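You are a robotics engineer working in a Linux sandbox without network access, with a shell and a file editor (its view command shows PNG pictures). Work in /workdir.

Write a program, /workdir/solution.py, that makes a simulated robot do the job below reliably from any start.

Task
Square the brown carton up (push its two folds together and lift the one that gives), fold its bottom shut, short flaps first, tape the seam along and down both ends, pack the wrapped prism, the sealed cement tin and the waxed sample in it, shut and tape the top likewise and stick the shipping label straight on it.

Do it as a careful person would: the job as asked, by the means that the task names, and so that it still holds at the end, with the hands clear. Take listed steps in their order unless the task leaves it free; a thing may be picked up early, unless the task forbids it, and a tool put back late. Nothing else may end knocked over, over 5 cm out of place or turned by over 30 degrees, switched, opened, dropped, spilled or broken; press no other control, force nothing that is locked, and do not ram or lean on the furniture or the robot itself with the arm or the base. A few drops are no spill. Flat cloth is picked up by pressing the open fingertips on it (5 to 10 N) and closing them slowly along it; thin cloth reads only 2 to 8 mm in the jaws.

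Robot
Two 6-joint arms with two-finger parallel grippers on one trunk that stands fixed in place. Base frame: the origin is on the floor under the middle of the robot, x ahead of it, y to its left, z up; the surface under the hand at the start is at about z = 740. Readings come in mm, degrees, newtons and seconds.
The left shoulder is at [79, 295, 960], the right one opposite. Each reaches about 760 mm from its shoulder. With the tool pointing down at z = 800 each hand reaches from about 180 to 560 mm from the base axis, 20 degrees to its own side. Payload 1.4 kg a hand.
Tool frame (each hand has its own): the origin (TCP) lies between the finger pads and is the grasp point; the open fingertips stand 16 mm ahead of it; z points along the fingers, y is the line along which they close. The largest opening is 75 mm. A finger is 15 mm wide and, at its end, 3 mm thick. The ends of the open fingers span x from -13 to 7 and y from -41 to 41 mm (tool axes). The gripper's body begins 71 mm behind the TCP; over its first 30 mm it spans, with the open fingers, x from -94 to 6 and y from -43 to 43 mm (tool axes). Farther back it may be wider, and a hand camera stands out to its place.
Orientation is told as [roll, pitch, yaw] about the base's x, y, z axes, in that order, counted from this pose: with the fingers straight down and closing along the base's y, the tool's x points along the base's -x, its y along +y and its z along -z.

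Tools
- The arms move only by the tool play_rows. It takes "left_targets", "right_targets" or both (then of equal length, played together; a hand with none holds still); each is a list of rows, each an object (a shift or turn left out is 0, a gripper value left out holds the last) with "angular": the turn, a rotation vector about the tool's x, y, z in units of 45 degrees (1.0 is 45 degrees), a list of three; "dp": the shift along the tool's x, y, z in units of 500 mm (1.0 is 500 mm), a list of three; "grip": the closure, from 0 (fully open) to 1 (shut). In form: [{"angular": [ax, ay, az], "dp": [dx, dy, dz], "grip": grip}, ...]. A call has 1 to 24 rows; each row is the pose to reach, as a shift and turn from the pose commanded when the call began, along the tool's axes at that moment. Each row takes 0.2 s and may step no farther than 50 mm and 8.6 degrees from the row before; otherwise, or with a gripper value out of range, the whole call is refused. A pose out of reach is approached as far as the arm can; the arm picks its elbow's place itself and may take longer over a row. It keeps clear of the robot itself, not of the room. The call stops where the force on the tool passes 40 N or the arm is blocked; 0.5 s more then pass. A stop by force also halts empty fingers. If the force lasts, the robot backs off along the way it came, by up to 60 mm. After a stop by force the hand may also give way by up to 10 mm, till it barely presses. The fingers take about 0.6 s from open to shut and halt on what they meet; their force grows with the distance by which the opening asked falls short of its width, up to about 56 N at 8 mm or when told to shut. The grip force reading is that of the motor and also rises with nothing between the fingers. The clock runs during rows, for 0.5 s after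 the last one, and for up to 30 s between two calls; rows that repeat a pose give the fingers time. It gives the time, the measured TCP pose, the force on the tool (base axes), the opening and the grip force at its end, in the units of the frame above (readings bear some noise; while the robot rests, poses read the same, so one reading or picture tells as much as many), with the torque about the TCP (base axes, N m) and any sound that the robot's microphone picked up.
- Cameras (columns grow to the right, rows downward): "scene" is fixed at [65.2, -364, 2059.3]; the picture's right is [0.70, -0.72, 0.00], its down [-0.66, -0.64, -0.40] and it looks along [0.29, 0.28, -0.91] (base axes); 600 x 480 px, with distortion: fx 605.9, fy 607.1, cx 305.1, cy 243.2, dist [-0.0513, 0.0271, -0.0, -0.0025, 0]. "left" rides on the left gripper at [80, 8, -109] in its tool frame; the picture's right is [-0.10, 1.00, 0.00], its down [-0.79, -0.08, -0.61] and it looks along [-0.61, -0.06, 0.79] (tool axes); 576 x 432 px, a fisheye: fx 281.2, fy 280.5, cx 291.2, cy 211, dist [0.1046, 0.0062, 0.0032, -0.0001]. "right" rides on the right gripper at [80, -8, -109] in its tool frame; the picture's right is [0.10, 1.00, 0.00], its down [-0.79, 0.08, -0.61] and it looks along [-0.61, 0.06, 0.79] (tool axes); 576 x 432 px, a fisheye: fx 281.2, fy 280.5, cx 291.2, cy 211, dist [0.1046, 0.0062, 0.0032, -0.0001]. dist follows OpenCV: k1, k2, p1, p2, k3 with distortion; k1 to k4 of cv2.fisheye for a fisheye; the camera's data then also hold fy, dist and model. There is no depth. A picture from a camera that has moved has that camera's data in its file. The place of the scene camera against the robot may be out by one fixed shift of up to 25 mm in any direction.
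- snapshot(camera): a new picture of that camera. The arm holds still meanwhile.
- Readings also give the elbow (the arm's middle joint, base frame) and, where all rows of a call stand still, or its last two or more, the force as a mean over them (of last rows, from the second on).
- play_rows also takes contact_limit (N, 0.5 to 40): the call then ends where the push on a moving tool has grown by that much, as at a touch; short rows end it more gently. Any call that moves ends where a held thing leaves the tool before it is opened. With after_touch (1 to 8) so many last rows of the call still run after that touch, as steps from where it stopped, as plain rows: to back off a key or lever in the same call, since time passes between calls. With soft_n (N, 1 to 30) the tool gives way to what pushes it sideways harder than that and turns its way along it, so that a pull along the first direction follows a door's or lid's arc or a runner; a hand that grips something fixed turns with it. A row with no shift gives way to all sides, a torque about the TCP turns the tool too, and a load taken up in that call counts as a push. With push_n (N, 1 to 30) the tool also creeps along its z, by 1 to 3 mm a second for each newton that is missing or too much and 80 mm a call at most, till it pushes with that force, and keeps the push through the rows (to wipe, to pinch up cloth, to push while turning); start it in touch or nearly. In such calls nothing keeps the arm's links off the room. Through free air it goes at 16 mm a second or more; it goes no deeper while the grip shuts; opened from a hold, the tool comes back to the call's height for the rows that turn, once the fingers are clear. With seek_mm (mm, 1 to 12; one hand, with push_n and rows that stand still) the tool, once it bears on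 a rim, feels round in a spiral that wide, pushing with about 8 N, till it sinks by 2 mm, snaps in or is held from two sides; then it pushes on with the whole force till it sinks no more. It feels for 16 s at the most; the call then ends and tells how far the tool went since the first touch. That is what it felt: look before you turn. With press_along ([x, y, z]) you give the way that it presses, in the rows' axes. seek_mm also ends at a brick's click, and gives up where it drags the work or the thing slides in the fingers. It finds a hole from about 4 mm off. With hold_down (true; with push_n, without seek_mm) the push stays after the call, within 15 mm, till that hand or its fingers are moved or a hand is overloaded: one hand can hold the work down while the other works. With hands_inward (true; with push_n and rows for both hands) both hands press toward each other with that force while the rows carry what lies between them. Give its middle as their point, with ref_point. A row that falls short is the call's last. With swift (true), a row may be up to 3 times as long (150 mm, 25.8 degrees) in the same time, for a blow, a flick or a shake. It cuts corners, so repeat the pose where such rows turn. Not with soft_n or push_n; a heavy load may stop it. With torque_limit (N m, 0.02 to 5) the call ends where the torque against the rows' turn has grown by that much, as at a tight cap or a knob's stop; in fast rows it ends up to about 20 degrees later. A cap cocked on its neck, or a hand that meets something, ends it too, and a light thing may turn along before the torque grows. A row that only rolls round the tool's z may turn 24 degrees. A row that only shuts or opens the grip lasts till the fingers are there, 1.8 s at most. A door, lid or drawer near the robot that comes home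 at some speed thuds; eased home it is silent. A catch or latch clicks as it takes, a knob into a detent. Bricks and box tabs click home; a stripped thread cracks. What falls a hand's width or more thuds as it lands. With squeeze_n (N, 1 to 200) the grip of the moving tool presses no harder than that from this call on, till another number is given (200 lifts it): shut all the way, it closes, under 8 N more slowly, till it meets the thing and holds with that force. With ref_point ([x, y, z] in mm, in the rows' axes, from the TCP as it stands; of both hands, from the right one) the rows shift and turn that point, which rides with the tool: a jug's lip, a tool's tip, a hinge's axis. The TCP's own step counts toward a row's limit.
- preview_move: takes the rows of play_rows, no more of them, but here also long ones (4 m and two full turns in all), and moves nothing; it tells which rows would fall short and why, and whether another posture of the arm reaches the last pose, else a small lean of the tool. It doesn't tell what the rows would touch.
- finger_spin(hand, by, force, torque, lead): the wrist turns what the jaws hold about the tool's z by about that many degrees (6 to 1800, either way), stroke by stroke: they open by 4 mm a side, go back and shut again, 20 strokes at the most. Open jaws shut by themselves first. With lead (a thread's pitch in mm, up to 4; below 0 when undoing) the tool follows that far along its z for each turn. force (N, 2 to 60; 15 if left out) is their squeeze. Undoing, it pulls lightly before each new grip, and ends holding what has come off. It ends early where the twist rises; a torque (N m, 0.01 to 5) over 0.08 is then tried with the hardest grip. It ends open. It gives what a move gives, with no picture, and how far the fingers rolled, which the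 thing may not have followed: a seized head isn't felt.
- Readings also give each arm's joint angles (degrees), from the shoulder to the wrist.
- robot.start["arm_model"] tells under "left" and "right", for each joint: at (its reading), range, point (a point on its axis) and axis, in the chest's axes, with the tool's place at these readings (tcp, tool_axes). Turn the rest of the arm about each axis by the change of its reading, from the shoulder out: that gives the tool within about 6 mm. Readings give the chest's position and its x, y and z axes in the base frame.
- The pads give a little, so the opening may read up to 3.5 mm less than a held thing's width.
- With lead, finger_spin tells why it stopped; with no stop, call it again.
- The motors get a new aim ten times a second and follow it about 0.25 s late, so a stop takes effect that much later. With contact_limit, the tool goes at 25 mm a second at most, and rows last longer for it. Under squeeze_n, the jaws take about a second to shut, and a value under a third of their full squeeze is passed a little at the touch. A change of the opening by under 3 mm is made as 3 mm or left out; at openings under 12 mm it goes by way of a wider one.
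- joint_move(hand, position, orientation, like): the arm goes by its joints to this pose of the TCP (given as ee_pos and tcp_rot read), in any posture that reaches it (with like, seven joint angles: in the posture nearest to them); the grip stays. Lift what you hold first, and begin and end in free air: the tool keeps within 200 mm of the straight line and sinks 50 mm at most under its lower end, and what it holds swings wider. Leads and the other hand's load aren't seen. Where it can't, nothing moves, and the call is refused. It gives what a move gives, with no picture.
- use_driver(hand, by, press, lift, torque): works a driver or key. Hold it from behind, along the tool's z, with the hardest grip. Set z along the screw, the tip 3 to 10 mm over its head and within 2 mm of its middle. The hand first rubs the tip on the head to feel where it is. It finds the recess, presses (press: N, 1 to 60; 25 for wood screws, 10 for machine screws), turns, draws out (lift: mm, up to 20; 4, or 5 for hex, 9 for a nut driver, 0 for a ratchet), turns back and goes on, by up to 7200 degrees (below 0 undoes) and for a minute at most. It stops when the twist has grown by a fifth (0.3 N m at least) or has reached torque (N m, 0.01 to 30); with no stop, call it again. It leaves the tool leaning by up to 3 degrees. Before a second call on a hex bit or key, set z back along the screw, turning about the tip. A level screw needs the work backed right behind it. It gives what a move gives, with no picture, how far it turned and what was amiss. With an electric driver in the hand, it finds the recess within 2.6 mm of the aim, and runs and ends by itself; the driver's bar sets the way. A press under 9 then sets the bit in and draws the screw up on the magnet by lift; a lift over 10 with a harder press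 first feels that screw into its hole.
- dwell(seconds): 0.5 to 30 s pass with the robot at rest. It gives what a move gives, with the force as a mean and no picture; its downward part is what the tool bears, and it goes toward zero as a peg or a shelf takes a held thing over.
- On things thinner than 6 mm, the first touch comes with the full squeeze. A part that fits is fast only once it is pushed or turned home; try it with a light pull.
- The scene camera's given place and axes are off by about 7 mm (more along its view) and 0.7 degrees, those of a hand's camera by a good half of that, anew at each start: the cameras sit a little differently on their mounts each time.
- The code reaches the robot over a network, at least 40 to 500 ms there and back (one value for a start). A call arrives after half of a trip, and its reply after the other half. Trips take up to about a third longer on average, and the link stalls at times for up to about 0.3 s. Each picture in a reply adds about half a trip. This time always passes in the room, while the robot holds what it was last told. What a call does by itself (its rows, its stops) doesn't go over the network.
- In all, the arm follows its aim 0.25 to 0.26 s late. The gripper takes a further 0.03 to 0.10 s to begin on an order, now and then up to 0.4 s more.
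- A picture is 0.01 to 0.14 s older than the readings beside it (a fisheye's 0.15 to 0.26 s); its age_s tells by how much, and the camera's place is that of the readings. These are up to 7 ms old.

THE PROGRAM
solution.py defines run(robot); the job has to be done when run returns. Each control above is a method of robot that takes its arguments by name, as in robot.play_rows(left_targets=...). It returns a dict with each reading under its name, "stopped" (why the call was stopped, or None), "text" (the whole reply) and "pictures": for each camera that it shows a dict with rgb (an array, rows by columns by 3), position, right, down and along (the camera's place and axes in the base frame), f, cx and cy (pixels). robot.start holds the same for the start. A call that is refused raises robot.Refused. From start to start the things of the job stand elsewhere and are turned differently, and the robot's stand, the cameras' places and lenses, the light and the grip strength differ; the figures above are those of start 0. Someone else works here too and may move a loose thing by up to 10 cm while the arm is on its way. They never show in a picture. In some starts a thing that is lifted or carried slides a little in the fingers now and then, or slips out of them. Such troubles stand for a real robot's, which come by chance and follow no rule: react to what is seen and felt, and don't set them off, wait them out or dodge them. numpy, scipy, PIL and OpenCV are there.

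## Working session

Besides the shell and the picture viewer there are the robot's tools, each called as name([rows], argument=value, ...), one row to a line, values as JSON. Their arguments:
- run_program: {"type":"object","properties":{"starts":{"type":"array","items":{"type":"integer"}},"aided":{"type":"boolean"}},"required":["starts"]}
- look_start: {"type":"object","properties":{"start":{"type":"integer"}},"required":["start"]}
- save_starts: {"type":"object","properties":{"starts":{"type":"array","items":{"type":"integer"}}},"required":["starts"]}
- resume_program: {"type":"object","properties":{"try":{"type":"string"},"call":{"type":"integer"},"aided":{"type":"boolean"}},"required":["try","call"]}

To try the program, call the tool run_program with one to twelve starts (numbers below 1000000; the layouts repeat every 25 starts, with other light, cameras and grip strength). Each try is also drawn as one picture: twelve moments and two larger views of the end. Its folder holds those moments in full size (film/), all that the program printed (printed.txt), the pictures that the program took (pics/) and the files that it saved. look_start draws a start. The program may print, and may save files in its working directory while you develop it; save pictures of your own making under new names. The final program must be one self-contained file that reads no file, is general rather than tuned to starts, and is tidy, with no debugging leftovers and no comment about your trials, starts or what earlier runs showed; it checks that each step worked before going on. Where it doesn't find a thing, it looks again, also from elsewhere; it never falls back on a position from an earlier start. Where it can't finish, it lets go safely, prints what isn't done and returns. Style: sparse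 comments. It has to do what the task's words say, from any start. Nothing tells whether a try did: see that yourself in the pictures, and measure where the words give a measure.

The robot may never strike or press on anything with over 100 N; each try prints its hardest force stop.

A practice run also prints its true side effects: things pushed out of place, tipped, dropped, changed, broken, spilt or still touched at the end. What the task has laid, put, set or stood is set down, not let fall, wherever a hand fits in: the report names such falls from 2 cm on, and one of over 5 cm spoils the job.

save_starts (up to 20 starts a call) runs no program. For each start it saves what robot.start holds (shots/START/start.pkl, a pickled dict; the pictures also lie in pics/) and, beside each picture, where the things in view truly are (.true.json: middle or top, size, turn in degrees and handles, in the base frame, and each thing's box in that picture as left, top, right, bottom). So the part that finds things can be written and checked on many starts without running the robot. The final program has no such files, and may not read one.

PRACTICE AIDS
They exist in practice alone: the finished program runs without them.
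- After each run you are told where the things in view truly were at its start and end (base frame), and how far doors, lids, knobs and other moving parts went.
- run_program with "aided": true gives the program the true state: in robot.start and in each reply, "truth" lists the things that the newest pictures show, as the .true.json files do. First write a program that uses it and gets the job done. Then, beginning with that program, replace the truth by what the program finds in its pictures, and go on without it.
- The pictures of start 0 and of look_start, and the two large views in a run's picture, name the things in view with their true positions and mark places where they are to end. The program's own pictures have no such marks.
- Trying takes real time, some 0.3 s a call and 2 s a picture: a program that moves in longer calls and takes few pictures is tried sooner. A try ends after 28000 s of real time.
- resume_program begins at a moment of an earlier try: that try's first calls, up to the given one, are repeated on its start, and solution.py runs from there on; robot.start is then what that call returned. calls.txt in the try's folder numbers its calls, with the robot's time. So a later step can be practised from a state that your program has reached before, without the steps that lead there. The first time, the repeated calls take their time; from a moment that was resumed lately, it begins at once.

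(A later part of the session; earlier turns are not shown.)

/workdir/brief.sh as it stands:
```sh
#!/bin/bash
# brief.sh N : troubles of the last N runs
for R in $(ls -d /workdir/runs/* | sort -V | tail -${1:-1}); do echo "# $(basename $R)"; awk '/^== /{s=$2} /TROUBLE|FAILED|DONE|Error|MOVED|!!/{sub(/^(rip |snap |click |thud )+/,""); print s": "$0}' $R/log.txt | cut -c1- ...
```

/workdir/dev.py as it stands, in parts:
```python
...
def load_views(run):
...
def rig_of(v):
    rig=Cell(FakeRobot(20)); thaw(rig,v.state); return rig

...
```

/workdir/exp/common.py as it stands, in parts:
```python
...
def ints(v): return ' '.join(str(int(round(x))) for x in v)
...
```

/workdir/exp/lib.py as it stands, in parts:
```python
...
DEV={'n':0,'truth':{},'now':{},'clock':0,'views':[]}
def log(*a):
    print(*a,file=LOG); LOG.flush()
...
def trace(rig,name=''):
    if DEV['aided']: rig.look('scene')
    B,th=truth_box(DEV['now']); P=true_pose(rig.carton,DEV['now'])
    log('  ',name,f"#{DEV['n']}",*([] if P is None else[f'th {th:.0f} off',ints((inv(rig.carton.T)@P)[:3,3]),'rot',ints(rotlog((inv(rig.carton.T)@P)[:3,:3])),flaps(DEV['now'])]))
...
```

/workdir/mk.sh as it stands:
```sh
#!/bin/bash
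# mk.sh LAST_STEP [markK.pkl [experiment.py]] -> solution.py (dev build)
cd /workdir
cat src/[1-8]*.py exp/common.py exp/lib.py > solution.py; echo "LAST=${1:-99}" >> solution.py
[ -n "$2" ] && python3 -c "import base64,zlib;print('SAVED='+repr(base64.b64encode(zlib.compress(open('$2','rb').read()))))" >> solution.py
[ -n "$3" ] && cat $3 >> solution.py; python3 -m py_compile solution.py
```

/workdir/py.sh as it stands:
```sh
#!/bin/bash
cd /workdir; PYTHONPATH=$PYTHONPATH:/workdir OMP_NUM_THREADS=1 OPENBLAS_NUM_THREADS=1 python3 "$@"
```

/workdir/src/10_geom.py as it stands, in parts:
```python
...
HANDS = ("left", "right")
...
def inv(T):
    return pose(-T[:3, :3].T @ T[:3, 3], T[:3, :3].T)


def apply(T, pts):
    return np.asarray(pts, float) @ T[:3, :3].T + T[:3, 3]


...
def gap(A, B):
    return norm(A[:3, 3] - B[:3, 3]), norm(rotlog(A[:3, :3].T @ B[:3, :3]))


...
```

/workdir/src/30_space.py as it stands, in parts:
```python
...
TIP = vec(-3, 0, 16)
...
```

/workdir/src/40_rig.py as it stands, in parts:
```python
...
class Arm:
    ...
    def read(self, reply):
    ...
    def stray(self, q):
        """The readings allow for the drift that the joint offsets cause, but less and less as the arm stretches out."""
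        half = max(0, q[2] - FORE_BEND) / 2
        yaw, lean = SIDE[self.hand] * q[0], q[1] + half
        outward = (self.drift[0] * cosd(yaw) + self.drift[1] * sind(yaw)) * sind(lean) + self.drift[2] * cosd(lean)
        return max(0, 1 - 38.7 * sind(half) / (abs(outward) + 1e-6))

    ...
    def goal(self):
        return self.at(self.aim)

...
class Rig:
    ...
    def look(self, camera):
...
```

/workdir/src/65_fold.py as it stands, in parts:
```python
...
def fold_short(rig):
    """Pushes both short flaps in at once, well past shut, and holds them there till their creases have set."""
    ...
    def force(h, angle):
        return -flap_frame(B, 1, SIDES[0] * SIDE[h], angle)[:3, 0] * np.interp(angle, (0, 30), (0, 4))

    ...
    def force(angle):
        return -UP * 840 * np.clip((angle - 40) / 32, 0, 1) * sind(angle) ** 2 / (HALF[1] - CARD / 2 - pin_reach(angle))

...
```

run_program(starts=[4,9,12,3,21], aided=true)

```text
start 4: the program ran to its end; ended at 1445 s after 637 calls; force stops 0; side effects: none; picture: runs/120_start4/film.png
truly, at the start (base frame, mm): brown carton middle [500.0, -241.0, 742.0], turned -92.0 degrees; wrapped prism middle [468.0, 92.0, 760.0], turned 172.0 degrees; brown carton inside top [456.0, -239.0, 818.0], turned -92.0 degrees; sealed cement tin middle [591.0, 3.0, 760.0], turned 30.0 degrees; waxed sample middle [447.0, 215.0, 760.0], turned -6.0 degrees; shipping label middle [725.0, -6.0, 815.0], turned -66.0 degrees; brown carton left bottom flap middle [417.0, -203.0, 748.0], turned to 0.0 degrees (shut 90.0, open 0.0); brown carton front bottom flap middle [412.0, -238.0, 742.0], turned to 0.0 degrees (shut 90.0, open 0.0); brown carton left wall middle [502.0, -206.0, 748.0], turned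 to 2.0 degrees (shut 90.0, open 0.0); brown carton back bottom flap middle [406.0, -388.0, 751.0], turned to 0.0 degrees (shut 90.0, open 0.0); brown carton left top flap middle [587.0, -209.0, 748.0], turned to 0.0 degrees (shut 90.0, open 0.0); brown carton right bottom flap middle [409.0, -423.0, 744.0], turned to -0.0 degrees (shut 90.0, open 0.0); brown carton back wall middle [495.0, -391.0, 751.0], turned to 178.0 degrees (shut 90.0, open 0.0); brown carton front top flap middle [589.0, -244.0, 742.0], turned to 0.0 degrees (shut 90.0, open 0.0); brown carton right wall middle [494.0, -426.0, 744.0], turned to 2.0 degrees (shut 90.0, open 0.0); brown carton back top flap middle [584.0, -394.0, 751.0], turned to 0.0 degrees (shut 90.0, open 0.0)
truly, at the end (base frame, mm): brown carton middle [434.0, -289.0, 793.0], turned 133.0 degrees; shipping label middle [725.0, -6.0, 815.0], turned -66.0 degrees
truly, parts that move: brown carton left bottom flap turns from 90 (shut) to 0 (open) degrees: 0 at the start, -0.3 to 135.6 on the way, 89.7 at the end; brown carton front bottom flap turns from 90 (shut) to 0 (open) degrees: 0 at the start, 0 to 90.3 on the way, 90.1 at the end; brown carton left wall turns from 90 (shut) to 0 (open) degrees: 2 at the start, 2 to 135 on the way, 90 at the end; brown carton back bottom flap turns from 90 (shut) to 0 (open) degrees: 0 at the start, -2.4 to 90.3 on the way, 90.1 at the end; brown carton left top flap turns from 90 (shut) to 0 (open) degrees: 0 at the start, -5.3 to 19.5 on the way, 7.3 at the end; brown carton right bottom flap turns from 90 (shut) to 0 (open) degrees: -0 at the start, -0 to 136 on the way, 89.7 at the end; brown carton back wall turns from 90 (shut) to 0 (open) degrees: 178 at the start, 45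 to 178 on the way, 90 at the end; brown carton front top flap turns from 90 (shut) to 0 (open) degrees: 0 at the start, -1.5 to 1.5 on the way, 1.2 at the end
setback: stopped in row 5 (left hand): the held thing left the tool; the commanded pose is now the measured one
setback: a long flap is caught on something
setback: a long flap is caught on something
setback: a long flap is caught on something
setback: a long flap is caught on something
setback: a long flap is caught on something
setback: the flap is not in the jaws

start 9: the program ran to its end; ended at 1292 s after 665 calls; force stops 0; side effects: none; picture: runs/120_start9/film.png
truly, at the start (base frame, mm): brown carton middle [468.0, -155.0, 742.0], turned -92.0 degrees; wrapped prism middle [342.0, 135.0, 760.0], turned 89.0 degrees; brown carton inside top [423.0, -154.0, 818.0], turned -92.0 degrees; sealed cement tin middle [474.0, 85.0, 760.0], turned 41.0 degrees; waxed sample middle [475.0, 201.0, 760.0], turned -66.0 degrees; shipping label middle [575.0, 66.0, 815.0], turned -92.0 degrees; brown carton left bottom flap middle [384.0, -118.0, 748.0], turned to 0.0 degrees (shut 90.0, open 0.0); brown carton front bottom flap middle [379.0, -153.0, 742.0], turned to 0.0 degrees (shut 90.0, open 0.0); brown carton left wall middle [469.0, -120.0, 748.0], turned to 2.0 degrees (shut 90.0, open 0.0); brown carton back bottom flap middle [375.0, -303.0, 751.0], turned to 0.0 degrees (shut 90.0, open 0.0); brown carton back wall middle [463.0, -305.0, 751.0], turned to 178.0 degrees (shut 90.0, open 0.0); brown carton left top flap middle [554.0, -123.0, 748.0], turned to 0.0 degrees (shut 90.0, open 0.0); brown carton front top flap middle [557.0, -158.0, 742.0], turned to 0.0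 degrees (shut 90.0, open 0.0); label feeder middle [601.0, 66.0, 777.0], turned -92.0 degrees; brown carton back top flap middle [552.0, -308.0, 751.0], turned to 0.0 degrees (shut 90.0, open 0.0)
truly, at the end (base frame, mm): brown carton middle [456.0, -269.0, 792.0], turned 121.0 degrees; shipping label middle [543.0, -215.0, 845.0], turned -149.0 degrees; brown carton front top flap middle [489.0, -249.0, 843.0], turned to 90.2 degrees (shut 90.0, open 0.0); red tape gun middle [470.0, -548.0, 769.0], turned 8.0 degrees; brown carton left top flap middle [559.0, -292.0, 839.0], turned to 90.0 degrees (shut 90.0, open 0.0); brown carton right top flap middle [484.0, -166.0, 839.0], turned to 90.0 degrees (shut 90.0, open 0.0); brown carton left wall middle [579.0, -325.0, 792.0], turned to 89.7 degrees (shut 90.0, open 0.0); brown carton back top flap middle [555.0, -209.0, 843.0], turned to 90.3 degrees (shut 90.0, open 0.0); brown carton right wall middle [464.0, -133.0, 792.0], turned to 89.7 degrees (shut 90.0, open 0.0); brown carton back wall middle [587.0, -189.0, 792.0], turned to 90.3 degrees (shut 90.0, open 0.0)
truly, parts that move: brown carton left bottom flap turns from 90 (shut) to 0 (open) degrees: 0 at the start, -0.6 to 139.1 on the way, 89.7 at the end; brown carton front bottom flap turns from 90 (shut) to 0 (open) degrees: 0 at the start, 0 to 90.3 on the way, 90 at the end; brown carton left wall turns from 90 (shut) to 0 (open) degrees: 2 at the start, 2 to 135 on the way, 89.7 at the end; brown carton back bottom flap turns from 90 (shut) to 0 (open) degrees: 0 at the start, -2 to 90.3 on the way, 90 at the end; brown carton back wall turns from 90 (shut) to 0 (open) degrees: 178 at the start, 45 to 178 on the way, 90.3 at the end; brown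 carton left top flap turns from 90 (shut) to 0 (open) degrees: 0 at the start, 0 to 126.2 on the way, 90 at the end; brown carton front top flap turns from 90 (shut) to 0 (open) degrees: 0 at the start, -2.1 to 90.3 on the way, 90.2 at the end; brown carton back top flap turns from 90 (shut) to 0 (open) degrees: 0 at the start, -1.3 to 90.3 on the way, 90.3 at the end
setback: the wrapped prism is not in the jaws
setback: stopped in row 7 (left hand): the held thing left the tool; the commanded pose is now the measured one

start 12: the program ran to its end; ended at 1211 s after 597 calls; force stops 0; side effects: none; picture: runs/120_start12/film.png
truly, at the start (base frame, mm): brown carton middle [339.0, -275.0, 742.0], turned -90.0 degrees; wrapped prism middle [409.0, 55.0, 760.0], turned 79.0 degrees; brown carton inside top [295.0, -274.0, 818.0], turned -90.0 degrees; sealed cement tin middle [355.0, -84.0, 760.0], turned 81.0 degrees; waxed sample middle [539.0, 126.0, 760.0], turned -88.0 degrees; shipping label middle [555.0, -56.0, 815.0], turned -93.0 degrees; brown carton left wall middle [339.0, -240.0, 748.0], turned to 2.0 degrees (shut 90.0, open 0.0); brown carton left bottom flap middle [254.0, -239.0, 748.0], turned to 0.0 degrees (shut 90.0, open 0.0); brown carton front bottom flap middle [250.0, -274.0, 742.0], turned to 0.0 degrees (shut 90.0, open 0.0); brown carton left top flap middle [424.0, -240.0, 748.0], turned to 0.0 degrees (shut 90.0, open 0.0); brown carton front top flap middle [428.0, -275.0, 742.0], turned to 0.0 degrees (shut 90.0, open 0.0); brown carton back wall middle [339.0, -425.0, 751.0], turned to 178.0 degrees (shut 90.0, open 0.0); brown carton back bottom flap middle [250.0, -424.0, 751.0], turned to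 0.0 degrees (shut 90.0, open 0.0); brown carton back top flap middle [427.0, -425.0, 751.0], turned to 0.0 degrees (shut 90.0, open 0.0); label feeder middle [581.0, -57.0, 777.0], turned -93.0 degrees
truly, at the end (base frame, mm): brown carton middle [392.0, -310.0, 792.0], turned 119.0 degrees; shipping label middle [480.0, -262.0, 845.0], turned -152.0 degrees; brown carton front top flap middle [426.0, -292.0, 843.0], turned to 90.2 degrees (shut 90.0, open 0.0); red tape gun middle [423.0, -652.0, 769.0], turned -3.0 degrees; brown carton left top flap middle [495.0, -338.0, 839.0], turned to 90.0 degrees (shut 90.0, open 0.0); brown carton left wall middle [513.0, -371.0, 792.0], turned to 89.9 degrees (shut 90.0, open 0.0); brown carton right top flap middle [425.0, -208.0, 839.0], turned to 90.0 degrees (shut 90.0, open 0.0); brown carton back top flap middle [494.0, -255.0, 843.0], turned to 90.3 degrees (shut 90.0, open 0.0)
truly, parts that move: brown carton left wall turns from 90 (shut) to 0 (open) degrees: 2 at the start, 2 to 135 on the way, 89.9 at the end; brown carton left bottom flap turns from 90 (shut) to 0 (open) degrees: 0 at the start, 0 to 136.3 on the way, 89.7 at the end; brown carton front bottom flap turns from 90 (shut) to 0 (open) degrees: 0 at the start, -0.6 to 90.3 on the way, 90 at the end; brown carton left top flap turns from 90 (shut) to 0 (open) degrees: 0 at the start, 0 to 120.8 on the way, 90 at the end; brown carton front top flap turns from 90 (shut) to 0 (open) degrees: 0 at the start, -1.5 to 90.3 on the way, 90.2 at the end; brown carton back wall turns from 90 (shut) to 0 (open) degrees: 178 at the start, 45 to 178 on the way, 90.1 at the end; brown carton back bottom flap turns from 90 (shut) to 0 (open) degrees: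 0 at the start, -1.7 to 90.3 on the way, 90 at the end; brown carton back top flap turns from 90 (shut) to 0 (open) degrees: 0 at the start, -1.1 to 90.3 on the way, 90.3 at the end

start 3: the program ran to its end; ended at 1226 s after 585 calls; force stops 0; side effects: none; picture: runs/120_start3/film.png
truly, at the start (base frame, mm): brown carton middle [462.0, -30.0, 742.0], turned -95.0 degrees; wrapped prism middle [276.0, 168.0, 760.0], turned 108.0 degrees; brown carton inside top [418.0, -26.0, 818.0], turned -95.0 degrees; sealed cement tin middle [375.0, 173.0, 760.0], turned 152.0 degrees; waxed sample middle [329.0, 332.0, 760.0], turned 135.0 degrees; shipping label middle [459.0, 256.0, 815.0], turned -72.0 degrees; brown carton left bottom flap middle [381.0, 13.0, 748.0], turned to 0.0 degrees (shut 90.0, open 0.0); brown carton front bottom flap middle [373.0, -22.0, 742.0], turned to 0.0 degrees (shut 90.0, open 0.0); label feeder middle [484.0, 264.0, 777.0], turned -72.0 degrees; brown carton back bottom flap middle [359.0, -171.0, 751.0], turned to 0.0 degrees (shut 90.0, open 0.0); brown carton left wall middle [465.0, 5.0, 748.0], turned to 2.0 degrees (shut 90.0, open 0.0); brown carton back wall middle [448.0, -180.0, 751.0], turned to 178.0 degrees (shut 90.0, open 0.0); brown carton left top flap middle [550.0, -4.0, 748.0], turned to 0.0 degrees (shut 90.0, open 0.0); brown carton front top flap middle [550.0, -39.0, 742.0], turned to 0.0 degrees (shut 90.0, open 0.0); brown carton back top flap middle [536.0, -188.0, 751.0], turned to 0.0 degrees (shut 90.0, open 0.0)
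truly, at the end (base frame, mm): brown carton middle [445.0, -182.0, 792.0], turned 102.0 degrees; shipping label middle [545.0, -158.0, 845.0], turned -166.0 degrees; label feeder middle [484.0, 264.0, 777.0], turned -72.0 degrees; brown carton left top flap middle [535.0, -237.0, 839.0], turned to 90.0 degrees (shut 90.0, open 0.0); brown carton front top flap middle [482.0, -174.0, 843.0], turned to 90.2 degrees (shut 90.0, open 0.0); red tape gun middle [540.0, -412.0, 769.0], turned 20.0 degrees; brown carton left wall middle [544.0, -274.0, 792.0], turned to 89.2 degrees (shut 90.0, open 0.0); brown carton back top flap middle [557.0, -156.0, 843.0], turned to 90.3 degrees (shut 90.0, open 0.0); brown carton right top flap middle [504.0, -93.0, 839.0], turned to 90.0 degrees (shut 90.0, open 0.0)
truly, parts that move: brown carton left bottom flap turns from 90 (shut) to 0 (open) degrees: 0 at the start, -0.5 to 139.3 on the way, 89.7 at the end; brown carton front bottom flap turns from 90 (shut) to 0 (open) degrees: 0 at the start, -0.5 to 90.3 on the way, 90 at the end; brown carton back bottom flap turns from 90 (shut) to 0 (open) degrees: 0 at the start, -1 to 90.3 on the way, 90 at the end; brown carton left wall turns from 90 (shut) to 0 (open) degrees: 2 at the start, 2 to 135 on the way, 89.2 at the end; brown carton back wall turns from 90 (shut) to 0 (open) degrees: 178 at the start, 45 to 178 on the way, 90.8 at the end; brown carton left top flap turns from 90 (shut) to 0 (open) degrees: 0 at the start, 0 to 123.2 on the way, 90 at the end; brown carton front top flap turns from 90 (shut) to 0 (open) degrees: 0 at the start, -1.5 to 90.3 on the way, 90.2 at the end; brown carton back top flap turns from 90 (shut) to 0 (open) degrees: 0 at the start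, -0.2 to 90.3 on the way, 90.3 at the end

start 21: the program ran to its end; ended at 1359 s after 596 calls; force stops 0; side effects: none; picture: runs/120_start21/film.png
truly, at the start (base frame, mm): wrapped prism middle [320.0, 113.0, 760.0], turned 85.0 degrees; brown carton inside top [424.0, -132.0, 818.0], turned -103.0 degrees; sealed cement tin middle [401.0, 42.0, 760.0], turned -87.0 degrees; waxed sample middle [513.0, 201.0, 760.0], turned 108.0 degrees; shipping label middle [539.0, 83.0, 815.0], turned -87.0 degrees; brown carton front bottom flap middle [380.0, -122.0, 742.0], turned to 0.0 degrees (shut 90.0, open 0.0); brown carton left bottom flap middle [392.0, -88.0, 748.0], turned to 0.0 degrees (shut 90.0, open 0.0); brown carton back bottom flap middle [347.0, -268.0, 751.0], turned to 0.0 degrees (shut 90.0, open 0.0); brown carton left wall middle [475.0, -107.0, 748.0], turned to 2.0 degrees (shut 90.0, open 0.0); brown carton back wall middle [434.0, -288.0, 751.0], turned to 178.0 degrees (shut 90.0, open 0.0); brown carton left top flap middle [558.0, -126.0, 748.0], turned to 0.0 degrees (shut 90.0, open 0.0); brown carton front top flap middle [554.0, -161.0, 742.0], turned to 0.0 degrees (shut 90.0, open 0.0); brown carton back top flap middle [521.0, -307.0, 751.0], turned to 0.0 degrees (shut 90.0, open 0.0); label feeder middle [565.0, 84.0, 777.0], turned -87.0 degrees
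truly, at the end (base frame, mm): brown carton middle [455.0, -278.0, 792.0], turned 122.0 degrees; shipping label middle [505.0, -247.0, 845.0], turned -149.0 degrees; brown carton front top flap middle [487.0, -257.0, 843.0], turned to 90.2 degrees (shut 90.0, open 0.0); red tape gun middle [476.0, -536.0, 769.0], turned 14.0 degrees; brown carton left top flap middle [559.0, -299.0, 839.0], turned to 89.9 degrees (shut 90.0, open 0.0); brown carton right top flap middle [481.0, -174.0, 839.0], turned to 89.9 degrees (shut 90.0, open 0.0); brown carton left wall middle [579.0, -332.0, 792.0], turned to 89.9 degrees (shut 90.0, open 0.0); brown carton back top flap middle [553.0, -216.0, 843.0], turned to 90.2 degrees (shut 90.0, open 0.0); brown carton right wall middle [461.0, -142.0, 792.0], turned to 89.9 degrees (shut 90.0, open 0.0); brown carton back wall middle [585.0, -196.0, 792.0], turned to 90.1 degrees (shut 90.0, open 0.0)
truly, parts that move: brown carton front bottom flap turns from 90 (shut) to 0 (open) degrees: 0 at the start, -0.7 to 90.3 on the way, 90 at the end; brown carton left bottom flap turns from 90 (shut) to 0 (open) degrees: 0 at the start, 0 to 134.2 on the way, 89.7 at the end; brown carton back bottom flap turns from 90 (shut) to 0 (open) degrees: 0 at the start, -2.2 to 90.3 on the way, 90 at the end; brown carton left wall turns from 90 (shut) to 0 (open) degrees: 2 at the start, 2 to 135 on the way, 89.9 at the end; brown carton back wall turns from 90 (shut) to 0 (open) degrees: 178 at the start, 45 to 178 on the way, 90.1 at the end; brown carton left top flap turns from 90 (shut) to 0 (open) degrees: 0 at the start, 0 to 119.6 on the way, 89.9 at the end; brown carton front top flap turns from 90 (shut) to 0 (open) degrees: 0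 at the start, -1.5 to 90.3 on the way, 90.2 at the end; brown carton back top flap turns from 90 (shut) to 0 (open) degrees: 0 at the start, -0.4 to 90.3 on the way, 90.2 at the end
```

```bash
cd /workdir; ./brief.sh 5; sed -n '/^== 10/,$p' runs/120_start4/log.txt | cut -c1-170 | head -40
```

```text
# 120_start3
14: DONE #585 t1225
# 120_start4
3: !! 127 ["left hand out of reach, approached as far as the arm can: row 1 (row 1: the arm can't take that pose from this posture; short by 0"]
8: !! 376 ['stopped in row 5 (left hand): the held thing left the tool; the commanded pose is now the measured one']
8: TROUBLE 376 stopped in row 5 (left hand): the held thing left the tool; the commanded pose is now the measured one ['<lambda>', 'pack', 'travel']
11: TROUBLE 496 a long flap is caught on something ['fold_long', 'crease']
11: TROUBLE 524 a long flap is caught on something ['fold_long', 'crease']
11: TROUBLE 553 a long flap is caught on something ['fold_long', 'crease']
11: TROUBLE 581 a long flap is caught on something ['fold_long', 'crease']
11: TROUBLE 609 a long flap is caught on something ['fold_long', 'crease']
11: TROUBLE 630 the flap is not in the jaws ['fold_long', 'crease', 'take_flap']
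11: FAILED folding the long top flaps
# 120_start9
2: TROUBLE 80 the wrapped prism is not in the jaws ['square', 'make_room', 'shift_item', 'take']
8: !! 401 ['heard: thud', 'stopped in row 7 (left hand): the held thing left the tool; the commanded pose is now the measured one']
8: TROUBLE 401 stopped in row 7 (left hand): the held thing left the tool; the commanded pose is now the measured one ['<lambda>', 'pack', 'travel']
11: !! 485 ["right hand out of reach, approached as far as the arm can: row 1 (row 1: the arm can't take that pose from this posture; short by "]
14: DONE #665 t1291
# 120_start12
14: DONE #597 t1210
# 120_start21
14: DONE #596 t1356
== 10 folding the short top flaps #436 t1016 cpu77 th 90 90 - 90 -/1 - -1 1
position short_cost (391 35 -99) here 15
   in [5, 38] #451 th 90 off -12 3 0 rot 0 0 0 - - 90 -/117 15 -1 1
== 11 folding the long top flaps #459 t1072 cpu78 th 90 90 - - -/70 - -1 1
position closing_cost (399 69 -102) here 999
   goal (504 -170 -60) 12
position closing_cost (497 -184 -60) here 11
   desync right True 22
   turn 30 20 9 #490 th 90 off -2 -4 5 rot 3 0 0 90 90 - -/96 7 2 3
   turn 46 34 11 #492 th 90 off 5 -10 10 rot 7 0 1 90 90 - -/99 7 2 3
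   turn 14.07 18 4 #495 th 90 off 6 -8 8 rot 6 0 0 90 90 - -/98 7 2 3
TROUBLE 496 a long flap is caught on something ['fold_long', 'crease']
position closing_cost (492 -192 -56) here 11
   turn 30 16 9 #518 th 90 off 5 -8 5 rot 4 0 2 90 90 - -/115 7 1 3
   turn 46 33 11 #520 th 90 off 10 -13 10 rot 8 0 3 90 90 - -/120 7 1 3
   turn 14.07 20 5 #523 th 90 off 10 -9 8 rot 6 0 2 90 90 - -/117 7 1 3
TROUBLE 524 a long flap is caught on something ['fold_long', 'crease']
    saw 534 label feeder 0.53 (724 -4 -66) err -2 0 0 0
position closing_cost (489 -202 -52) here 12
   turn 30 18 8 #547 th 90 off 3 -8 6 rot 5 0 1 90 90 - -/114 7 1 3
   turn 46 35 11 #549 th 90 off 10 -14 10 rot 8 0 4 90 90 - -/120 7 1 3
   turn 14.07 19 6 #552 th 90 off 9 -8 7 rot 5 0 2 90 90 - -/115 7 1 3
TROUBLE 553 a long flap is caught on something ['fold_long', 'crease']
    saw 563 label feeder 0.55 (724 -5 -66) err -2 0 0 0
position closing_cost (488 -212 -47) here 14
   turn 30 24 9 #577 th 90 off 12 -6 5 rot 3 0 -4 90 90 - -/114 7 1 3
   turn 14 14 5 #580 th 90 off 13 -7 5 rot 4 0 -5 90 90 - -/115 7 1 3
TROUBLE 581 a long flap is caught on something ['fold_long', 'crease']
    saw 591 label feeder 0.54 (724 -4 -66) err -2 0 0 0
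position closing_cost (492 -224 -50) here 19
   turn 30 20 8 #603 th 90 off 2 -7 6 rot 5 0 0 90 90 - -/104 7 1 3
   turn 46 37 11 #605 th 90 off 8 -12 11 rot 9 0 2 90 90 - -/106 7 1 3
   turn 14.07 20 6 #608 th 90 off 8 -7 7 rot 6 0 2 90 90 - -/104 7 1 2
TROUBLE 609 a long flap is caught on something ['fold_long', 'crease']
position closing_cost (490 -233 -46) here 25
TROUBLE 630 the flap is not in the jaws ['fold_long', 'crease', 'take_flap']
FAILED folding the long top flaps
```

```bash
cd /workdir && cat exp/see.py; ls runs/120_start4/pics | awk -F_ '{print}' | sed -n '1,3p'; sed -n '436,460p' runs/120_start4/calls.txt | cut -c1-90
```

```text
"""see.py RUN what width size n n n ... : crops of the pictures of these calls round carton|gun|left|right|full"""
exec(open('/workdir/dev.py').read())
run,what,width,size=sys.argv[1:5]; ims=[]; V=load_views(run)
for n in map(int,sys.argv[5:]):
    v=min(V,key=lambda v:abs(v.n-n)); rig=rig_of(v); print(v.n,v.camera,end='; ')
    if what=='full' or v.camera!='scene': ims.append(bright(cv2.resize(v.rgb,(int(size)*4//3,int(size)),interpolation=cv2.INTER_AREA))); continue
    t=getattr(rig,what,None); p=rig.arm[what].now[:3,3] if what in HANDS else apply(t.T,t.middle)
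    ims.append(bright(gaze(v,p,float(width),int(size))))
tile(ims,min(len(ims),int(os.environ.get('C',4))),'/workdir/v/a.png')
000_left.json
000_left.png
000_right.json
436 1017.9 s snapshot
437 1021.5 s play_rows
438 1026.8 s play_rows
439 1027.2 s snapshot
440 1028.9 s play_rows
441 1030.4 s play_rows
442 1032.1 s play_rows
443 1033.8 s play_rows
444 1035.5 s play_rows
445 1037.2 s play_rows
446 1038.9 s play_rows
447 1040.6 s play_rows
448 1042.3 s play_rows
449 1044.0 s play_rows
450 1056.9 s dwell
451 1057.3 s snapshot
452 1060.1 s play_rows
453 1061.6 s play_rows
454 1064.7 s play_rows
455 1068.6 s play_rows
456 1072.1 s play_rows
457 1072.4 s snapshot
458 1073.0 s snapshot
459 1073.6 s snapshot
460 1081.4 s play_rows
```

```bash
cd /workdir && cat dev.py | head -70
```

```text
import pickle,json,glob,os,sys,time
DEV={}
def log(*a): print(*a)
def dev_reply(*a): pass
dev_view=dev_reach=dev_moved=dev_found=trace=dev_reply
for _f in sorted(glob.glob('/workdir/src/[1-8]*.py')): exec(compile(open(_f).read(),_f,'exec'))
exec(open('/workdir/exp/common.py').read())
from PIL import Image
np.set_printoptions(precision=1,suppress=True,linewidth=200)
def load_view(png):
    d=json.load(open(png[:-4]+'.json')); d['rgb']=np.array(Image.open(png).convert('RGB')); return View(d)
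def start_truth(s):
    T={}
    for c in ['scene','left','right']:
        for t in json.load(open(f'/workdir/shots/{s}/pics/000_{c}.true.json'))['things']: T[t['name']]=t
    return T
def tile(ims,cols,out):
    h=max(i.shape[0] for i in ims); w=max(i.shape[1] for i in ims)
    M=np.zeros((h*((len(ims)+cols-1)//cols),w*cols,3),np.uint8)
    for k,i in enumerate(ims): M[(k//cols)*h:(k//cols)*h+i.shape[0],(k%cols)*w:(k%cols)*w+i.shape[1]]=i
    Image.fromarray(M).save(out)
class FakeRobot:
    Refused=RuntimeError
    def __init__(s,n): s.start=pickle.load(open(f'/workdir/shots/{n}/start.pkl','rb'))
def load_views(run):
    out=[]
    if os.path.exists(f'/workdir/runs/{run}/views.z'):
        D=pickle.loads(zlib.decompress(open(f'/workdir/runs/{run}/views.z','rb').read())); F=sorted((f for f in glob.glob(f'/workdir/runs/{run}/pics/*.png')),key=lambda f:int(os.path.basename(f).split('_')[0]))[-len(D):]
        for d,f in zip(D,F):
            v=Lazy.__new__(Lazy); v.__dict__.update(d); v.file=f; v.clear=v.clear.astype(np.float32)/255; assert v.camera in f; out.append(v)
        return out
    for d in pickle.load(open(f'/workdir/runs/{run}/views.pkl','rb')):
        v=View.__new__(View); v.__dict__.update(d); out.append(v)
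    return out
def gaze(v,target,width,size=420,up=(0,0,1),marks=()):
    """undistorted look at target, `width` mm wide"""
    o=v.T[:3,3]; a=unit(np.asarray(target,float)-o); r=unit(np.cross(a,up)); d=np.cross(a,r)
    s=(np.arange(size)/size-.5)*width; P=np.asarray(target,float)+s[None,:,None]*r+s[:,None,None]*d
    im=cv2.remap(v.rgb,v.project(P).astype(np.float32),None,cv2.INTER_CUBIC)
    for m in marks:
        w=m-o; w=w*((np.asarray(target)-o)@a)/(w@a); cv2.circle(im,(int((w@r/width+.5)*size),int((w@d/width+.5)*size)),1,(0,255,0),-1)
    return im
def bright(im,g=0.7): return (255*(im/255.)**g).astype(np.uint8)
def last_run(): return sorted(os.listdir('/workdir/runs'),key=lambda r:int(r.split('_')[0]))[-1]
def prep(V,rig=None,tints=None):
    """gives old stored views their masks and tints"""
    rig=rig or Rig(FakeRobot(20))
    for v in V:
        v.shares={}
        if not hasattr(v,'clear'):
            T=v.T; B={h:a.bulk(v.joints[h],v.openings[h]).balls for h,a in rig.arm.items()}
            if v.camera!='scene': B[v.camera]=moved(T@inv(rig.arm[v.camera].at(v.joints[v.camera])@v.mount),B[v.camera])
            v.hide(np.vstack(list(B.values())))
    tints=tints or {c:table_tone([v for v in V if v.camera==c][:6]) for c in {v.camera for v in V}}
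    for v in V: v.tints=tints
    return V
def draw(v,looks,reach=5,im=None,k=2):
    im=cv2.resize(v.rgb,None,fx=k,fy=k) if im is None else im
    for c,S in looks.items():
        w,n=silhouette(S,v.T[:3,3],8)
        if not len(w): continue
        p=w@np.vstack(S); sh,good,out=edges(v,c,p,n,reach)
        for q,s,g in zip(v.project(p),sh,good): cv2.circle(im,tuple(int(x) for x in np.clip((q+.5)*k,-9,9999)),1,(0,255,0) if g else (255,0,0) if s else (0,0,255),-1)
    return im
class Lazy(View):
    def rgb(s): return np.array(Image.open(s.file).convert('RGB'))
def rig_of(v):
    rig=Cell(FakeRobot(20)); thaw(rig,v.state); return rig
```

```bash
cd /workdir && C=3 ./py.sh exp/see.py 120_start4 carton 420 330 439 451 457 458 459; sed -n '70,200p' dev.py | grep -A3 '^def' | cut -c1-170
```

```text
439 scene; 451 scene; 457 scene; 458 left; 459 right; def state(n,k=None):
    rig=Cell(FakeRobot(20)); thaw(rig,open(f'/workdir/lay/{n}.pkl' if k is None else f'/tmp/st_{n}_{k}.pkl' if isinstance(n,int) else f'/workdir/runs/{n}/mark{k}.pkl','rb
def plan_view(rig,title='',S=3.5):
    im=np.full((int(800/S),int(1400/S),3),255,np.uint8); P=lambda p:np.array([(650-p[...,1])/S,(900-p[...,0])/S]).T.astype(np.int32)
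    for x in range(200,900,100): cv2.line(im,P(vec(x,650)),P(vec(x,-750)),(215,215,215) if x!=500 else (150,150,150))
    for y in range(-700,700,100): cv2.line(im,P(vec(100,y)),P(vec(900,y)),(215,215,215) if y else (150,150,150))
--
def grid(f,xs,ys,hs):
    print('    ',*[f'{y:7d}' for y in ys])
    for x in xs:
        print(f'{x:4d}',*[(lambda c,h:f'{min(c,999):3.0f}/{h:<3d}'[:7] if c<1e9 else '   .   ')(*min((f(x,y,h),abs(h)) for h in hs)) for y in ys])
```

View /workdir/v/a.png

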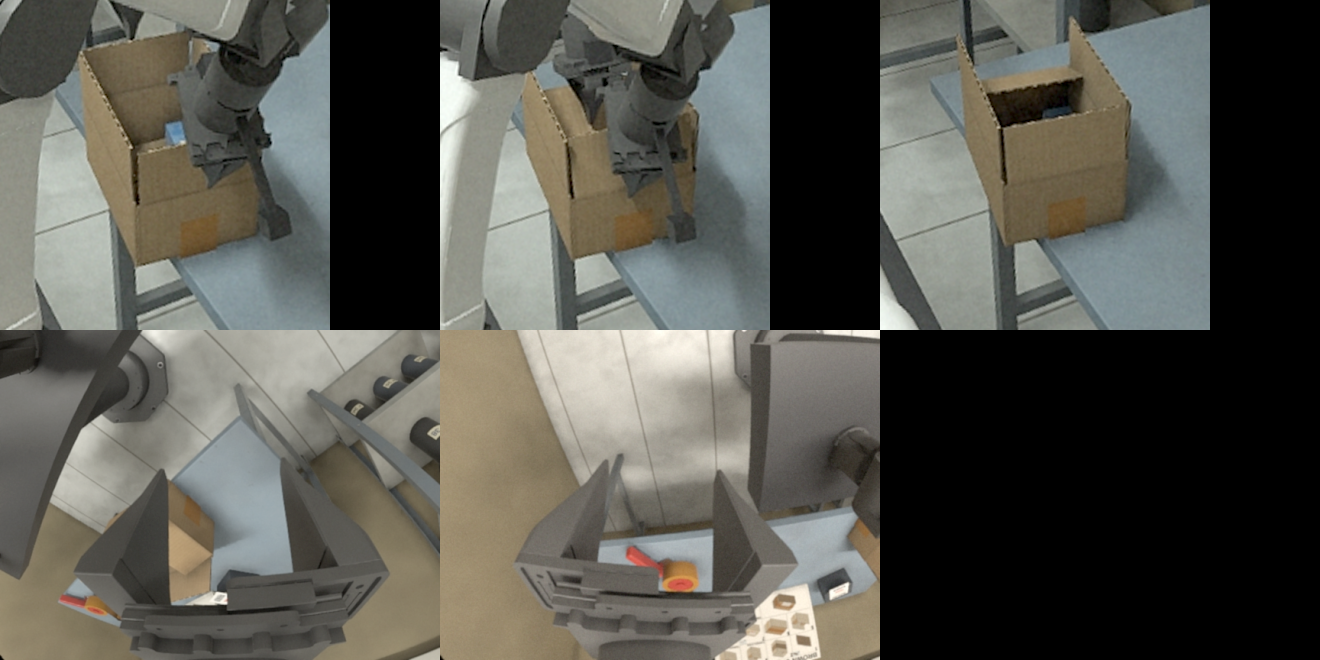

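```bash
cd /workdir && cat > /tmp/x.py <<'EOF'
def main(rig):
    def tr(rig):
        B=rig.carton.T
        trace(rig,' | '.join(f"{ints(apply(inv(B),apply(a.goal,TIP)))} / {ints(apply(inv(B),apply(a.now,TIP)))} F {ints(a.force@B[:3,:3])}" for a in rig.arm.values()))
    f=rig.follow
    def follow(*a,**k):
        for h in HANDS: log(h,rig.arm[h].goal[:3,2]@rig.carton.T[:3,:3]*10,rig.arm[h].q, rig.arm[h].stray(rig.arm[h].q), rig.arm[h].drift)
        tr(rig); rig.look('right'); rig.look('left'); DEV['chunk']=2; DEV['trace']=tr; f(*a,**k); DEV['chunk']=0
    rig.follow=follow
    fold_short(rig)
EOF
./mk.sh 10 runs/120_start4/mark10.pkl /tmp/x.py
```

```text
(no output)
```

resume_program(try="120_start4", call=436, aided=true)

```text
start 4: the program ran to its end; ended at 1090 s after 47 calls; force stops 0; side effects: none; picture: runs/121_start4/film.png
truly, at the start (base frame, mm): brown carton middle [500.0, -241.0, 742.0], turned -92.0 degrees; wrapped prism middle [468.0, 92.0, 760.0], turned 172.0 degrees; brown carton inside top [456.0, -239.0, 818.0], turned -92.0 degrees; sealed cement tin middle [591.0, 3.0, 760.0], turned 30.0 degrees; waxed sample middle [447.0, 215.0, 760.0], turned -6.0 degrees; shipping label middle [725.0, -6.0, 815.0], turned -66.0 degrees; brown carton left bottom flap middle [417.0, -203.0, 748.0], turned to 0.0 degrees (shut 90.0, open 0.0); brown carton front bottom flap middle [412.0, -238.0, 742.0], turned to 0.0 degrees (shut 90.0, open 0.0); brown carton left wall middle [502.0, -206.0, 748.0], turned to 2.0 degrees (shut 90.0, open 0.0); brown carton back bottom flap middle [406.0, -388.0, 751.0], turned to 0.0 degrees (shut 90.0, open 0.0); brown carton left top flap middle [587.0, -209.0, 748.0],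 turned to 0.0 degrees (shut 90.0, open 0.0); brown carton right bottom flap middle [409.0, -423.0, 744.0], turned to -0.0 degrees (shut 90.0, open 0.0); brown carton back wall middle [495.0, -391.0, 751.0], turned to 178.0 degrees (shut 90.0, open 0.0); brown carton front top flap middle [589.0, -244.0, 742.0], turned to 0.0 degrees (shut 90.0, open 0.0); brown carton right wall middle [494.0, -426.0, 744.0], turned to 2.0 degrees (shut 90.0, open 0.0); brown carton back top flap middle [584.0, -394.0, 751.0], turned to 0.0 degrees (shut 90.0, open 0.0)
truly, at the end (base frame, mm): brown carton middle [327.0, 77.0, 792.0], turned 82.0 degrees; wrapped prism middle [449.0, 72.0, 767.0], turned -102.0 degrees; shipping label middle [725.0, -6.0, 815.0], turned -66.0 degrees; brown carton right top flap middle [414.0, 142.0, 851.0], turned to 71.1 degrees (shut 90.0, open 0.0); brown carton right wall middle [419.0, 178.0, 792.0], turned to 89.6 degrees (shut 90.0, open 0.0); brown carton front top flap middle [327.0, 78.0, 881.0], turned to -0.8 degrees (shut 90.0, open 0.0); brown carton right bottom flap middle [414.0, 140.0, 745.0], turned to 89.8 degrees (shut 90.0, open 0.0); brown carton back top flap middle [479.0, 57.0, 881.0], turned to 0.8 degrees (shut 90.0, open 0.0); brown carton back wall middle [480.0, 57.0, 792.0], turned to 90.4 degrees (shut 90.0, open 0.0)
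truly, parts that move: brown carton left bottom flap turns from 90 (shut) to 0 (open) degrees: 0 at the start, -0.3 to 135.6 on the way, 89.8 at the end; brown carton front bottom flap turns from 90 (shut) to 0 (open) degrees: 0 at the start, 0 to 90.3 on the way, 90.1 at the end; brown carton left wall turns from 90 (shut) to 0 (open) degrees: 2 at the start, 2 to 135 on the way, 89.6 at the end; brown carton back bottom flap turns from 90 (shut) to 0 (open) degrees: 0 at the start, -2.4 to 90.3 on the way, 90.1 at the end; brown carton left top flap turns from 90 (shut) to 0 (open) degrees: 0 at the start, -5.3 to 20.1 on the way, 8.6 at the end; brown carton right bottom flap turns from 90 (shut) to 0 (open) degrees: -0 at the start, -0 to 136 on the way, 89.8 at the end; brown carton back wall turns from 90 (shut) to 0 (open) degrees: 178 at the start, 45 to 178 on the way, 90.4 at the end; brown carton front top flap turns from 90 (shut) to 0 (open) degrees: 0 at the start, -1.5 to 1.4 on the way, -0.8 at the end
```

```bash
cd /workdir && cut -c1-170 runs/121_start4/log.txt | head -24
```

```text
position short_cost (391 35 -99) here 15
left [ 3.6  0.2 -9.3] [ 19.   23.5  90.6  62.5  70.7 -75.6] 0 [ 8.2 -3.1 -3.2]
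right [-5.4 -0.1 -8.4] [ 25.5  10.  114.2  34.5  63.  -46.2] 0 [-14.5  -3.7   2.5]
   -121 0 104 / -122 0 105 F -1 -2 -1 | 120 0 105 / 133 -1 91 F 1 -2 0 #443 th 90 off -1 3 0 rot 0 0 1 90 90 90 -/2 -2 -1 1
   -111 0 105 / -114 1 105 F -3 -2 1 | 110 0 105 / 118 -1 93 F 2 -3 0 #447 th 90 off -1 3 0 rot 0 0 1 90 - 90 -/7 0 -1 1
   -101 0 104 / -106 1 104 F -4 -3 -1 | 100 0 104 / 109 0 91 F 3 -2 2 #449 th 90 off -1 3 0 rot 0 0 1 90 - 90 -/12 6 -1 1
   -91 0 101 / -97 0 100 F -5 -3 1 | 90 0 101 / 105 -2 87 F 6 -2 0 #451 th 90 off -1 3 0 rot 0 0 1 90 - 90 -/20 11 -1 1
   -82 0 97 / -86 1 97 F -4 1 3 | 81 0 96 / 105 -2 77 F 8 -2 0 #453 th 90 off -1 3 0 rot 0 0 1 - - 90 -/31 13 -1 1
   -74 0 91 / -77 1 90 F -4 1 3 | 73 0 89 / 106 -4 68 F 10 -1 3 #455 th 90 off -1 3 0 rot 0 0 1 - - 90 -/42 14 -1 1
   -66 0 83 / -69 1 82 F -3 0 4 | 66 0 82 / 108 -5 59 F 11 -2 4 #457 th 90 off -1 3 0 rot 0 0 1 - - 90 -/53 16 -1 1
   -61 0 74 / -66 0 71 F -4 1 3 | 61 0 74 / 102 -7 51 F 10 -2 5 #459 th 90 off -9 2 0 rot 0 0 1 - - - -/67 18 -1 1
   -57 0 66 / -62 0 64 F -3 2 4 | 57 0 67 / 103 -7 44 F 9 -1 10 #461 th 90 off -9 2 0 rot 0 0 1 - - - -/74 20 -1 1
   -55 0 58 / -60 0 56 F -3 0 5 | 55 0 59 / 103 -7 43 F 11 -1 12 #463 th 90 off -9 2 0 rot 0 0 1 - - - -/83 20 -1 1
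   -54 0 50 / -59 0 48 F -2 0 6 | 54 0 51 / 102 -7 42 F 12 -1 18 #465 th 90 off -9 2 0 rot 0 0 1 - - - -/91 20 -1 1
   -56 0 42 / -58 0 42 F -1 0 5 | 55 0 43 / 102 -8 41 F 12 -3 25 #467 th 90 off -9 2 0 rot 0 0 1 - - - -/98 20 -1 1
   -59 0 35 / -61 0 35 F 1 1 4 | 58 0 36 / 101 -9 41 F 13 -3 27 #469 th 90 off -9 2 0 rot 0 0 1 - - - -/106 19 -1 1
   -62 0 28 / -63 0 28 F 0 0 4 | 62 0 29 / 103 -10 37 F 14 -3 32 #471 th 90 off -9 2 0 rot 0 0 1 - - 90 -/113 17 -1 1
   -65 0 21 / -61 -1 20 F 2 -1 3 | 65 0 22 / 103 -10 36 F 15 -4 35 #473 th 90 off -9 2 0 rot 0 0 1 - - 90 -/118 16 -1 1
   in [5, 40] #475 th 90 off -9 2 0 rot 0 0 1 - - 90 -/118 16 -1 1
```

```bash
cd /workdir && cat > /tmp/a.py <<'EOF'
exec(open('/workdir/dev.py').read())
for run in ('120_start4','120_start9'):
    V=load_views(run); last=None
    for v in V:
        r=rig_of(v); s=[ints((a.now-a.goal)[:3,3]) if max(gap(a.goal,r.parks[h]))<5 else None for h,a in r.arm.items()]
        if s[1] and s[1]!=last: print(v.n,s[1],end=' | '); last=s[1]
    print()
EOF
./py.sh /tmp/a.py
```

```text
5 0 0 1 | 9 0 -1 1 | 37 -1 -1 2 | 39 0 1 0 | 43 0 0 1 | 67 2 0 1 | 84 1 1 0 | 113 0 -1 1 | 162 -1 0 -1 | 166 -2 1 -1 | 204 0 1 0 | 307 1 -1 -1 | 311 1 -2 -1 | 325 2 3 0 | 340 -1 3 -3 | 366 -3 1 -2 | 381 -2 -8 0 | 391 -6 -6 -1 | 457 -6 -5 -4 | 473 -5 -8 -3 | 504 -3 1 0 | 532 -1 -1 0 | 561 -1 0 1 | 589 2 0 0 | 617 0 0 1 | 
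4 1 -1 -1 | 35 2 0 0 | 37 1 1 0 | 49 0 0 -1 | 61 1 -1 2 | 72 1 -1 0 | 90 1 -2 0 | 131 1 -1 3 | 136 1 -1 2 | 176 1 1 1 | 180 1 0 1 | 218 1 -1 0 | 319 0 0 1 | 323 0 -1 1 | 337 0 2 0 | 367 2 -1 2 | 406 5 0 4 | 426 5 -1 4 | 428 5 0 4 | 432 5 -1 4 | 473 9 -1 1 | 489 1 0 1 | 501 -1 -1 1 | 529 0 0 1 | 607 0 -1 1 | 663 2 1 2 | 
```

```bash
cd /workdir && grep -ho ' in \[[0-9, ]*\]' runs/11[1-9]_*/log.txt runs/120_*/log.txt | tr -d '\n'; echo; grep -h desync runs/11[1-9]_*/log.txt runs/120_*/log.txt | sort | uniq -c; grep -ho 'turn [0-9]* [0-9]* [0-9]*' runs/120_start{9,12,3,21}/log.txt | tr '\n' ';'; echo; grep -h '^   flap' runs/11[1-9]_*/log.txt runs/120_*/log.txt | tr '\n' ';'
```

```text
 in [6, 6] in [9, 7] in [5, 4] in [9, 4] in [4, 3] in [5, 4] in [5, 2] in [4, 5] in [3, 3] in [4, 7] in [3, 6] in [2, 8] in [6, 2] in [6, 3] in [3, 2] in [4, 10] in [4, 2] in [5, 9] in [3, 3] in [3, 8] in [5, 3] in [5, 38] in [5, 3] in [5, 11]
      1    desync left False 26
      1    desync left False 45
      1    desync left True 27
      1    desync right False 54
      1    desync right True 22
turn 30 1 1;turn 46 1 1;turn 62 2 0;turn 80 5 1;turn 30 4 1;turn 46 3 0;turn 62 1 0;turn 80 3 1;turn 30 3 1;turn 46 3 1;turn 62 3 0;turn 80 6 1;turn 30 1 1;turn 46 1 1;turn 62 1 0;turn 80 5 1;turn 30 4 1;turn 46 4 1;turn 62 4 1;turn 80 7 1;turn 30 2 1;turn 46 0 0;turn 62 1 0;turn 80 6 1;turn 30 1 0;turn 46 2 0;turn 62 3 1;turn 80 7 1;turn 30 1 0;turn 46 1 1;turn 62 3 0;turn 80 6 1;turn 30 2 1;turn 46 2 1;turn 62 2 0;turn 80 6 1;turn 30 3 1;turn 46 3 1;turn 62 2 1;turn 80 4 1;turn 30 2 1;turn 46 2 1;turn 62 3 1;turn 80 6 1;turn 30 1 1;turn 46 1 1;turn 62 1 0;turn 80 4 1;turn 30 2 0;turn 46 2 0;turn 62 3 1;turn 80 6 1;turn 30 3 1;turn 46 2 1;turn 62 2 1;turn 80 3 0;turn 30 2 1;turn 46 2 0;turn 62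 3 1;turn 80 6 0;turn 30 4 1;turn 46 4 1;turn 62 4 1;turn 80 6 1;
```

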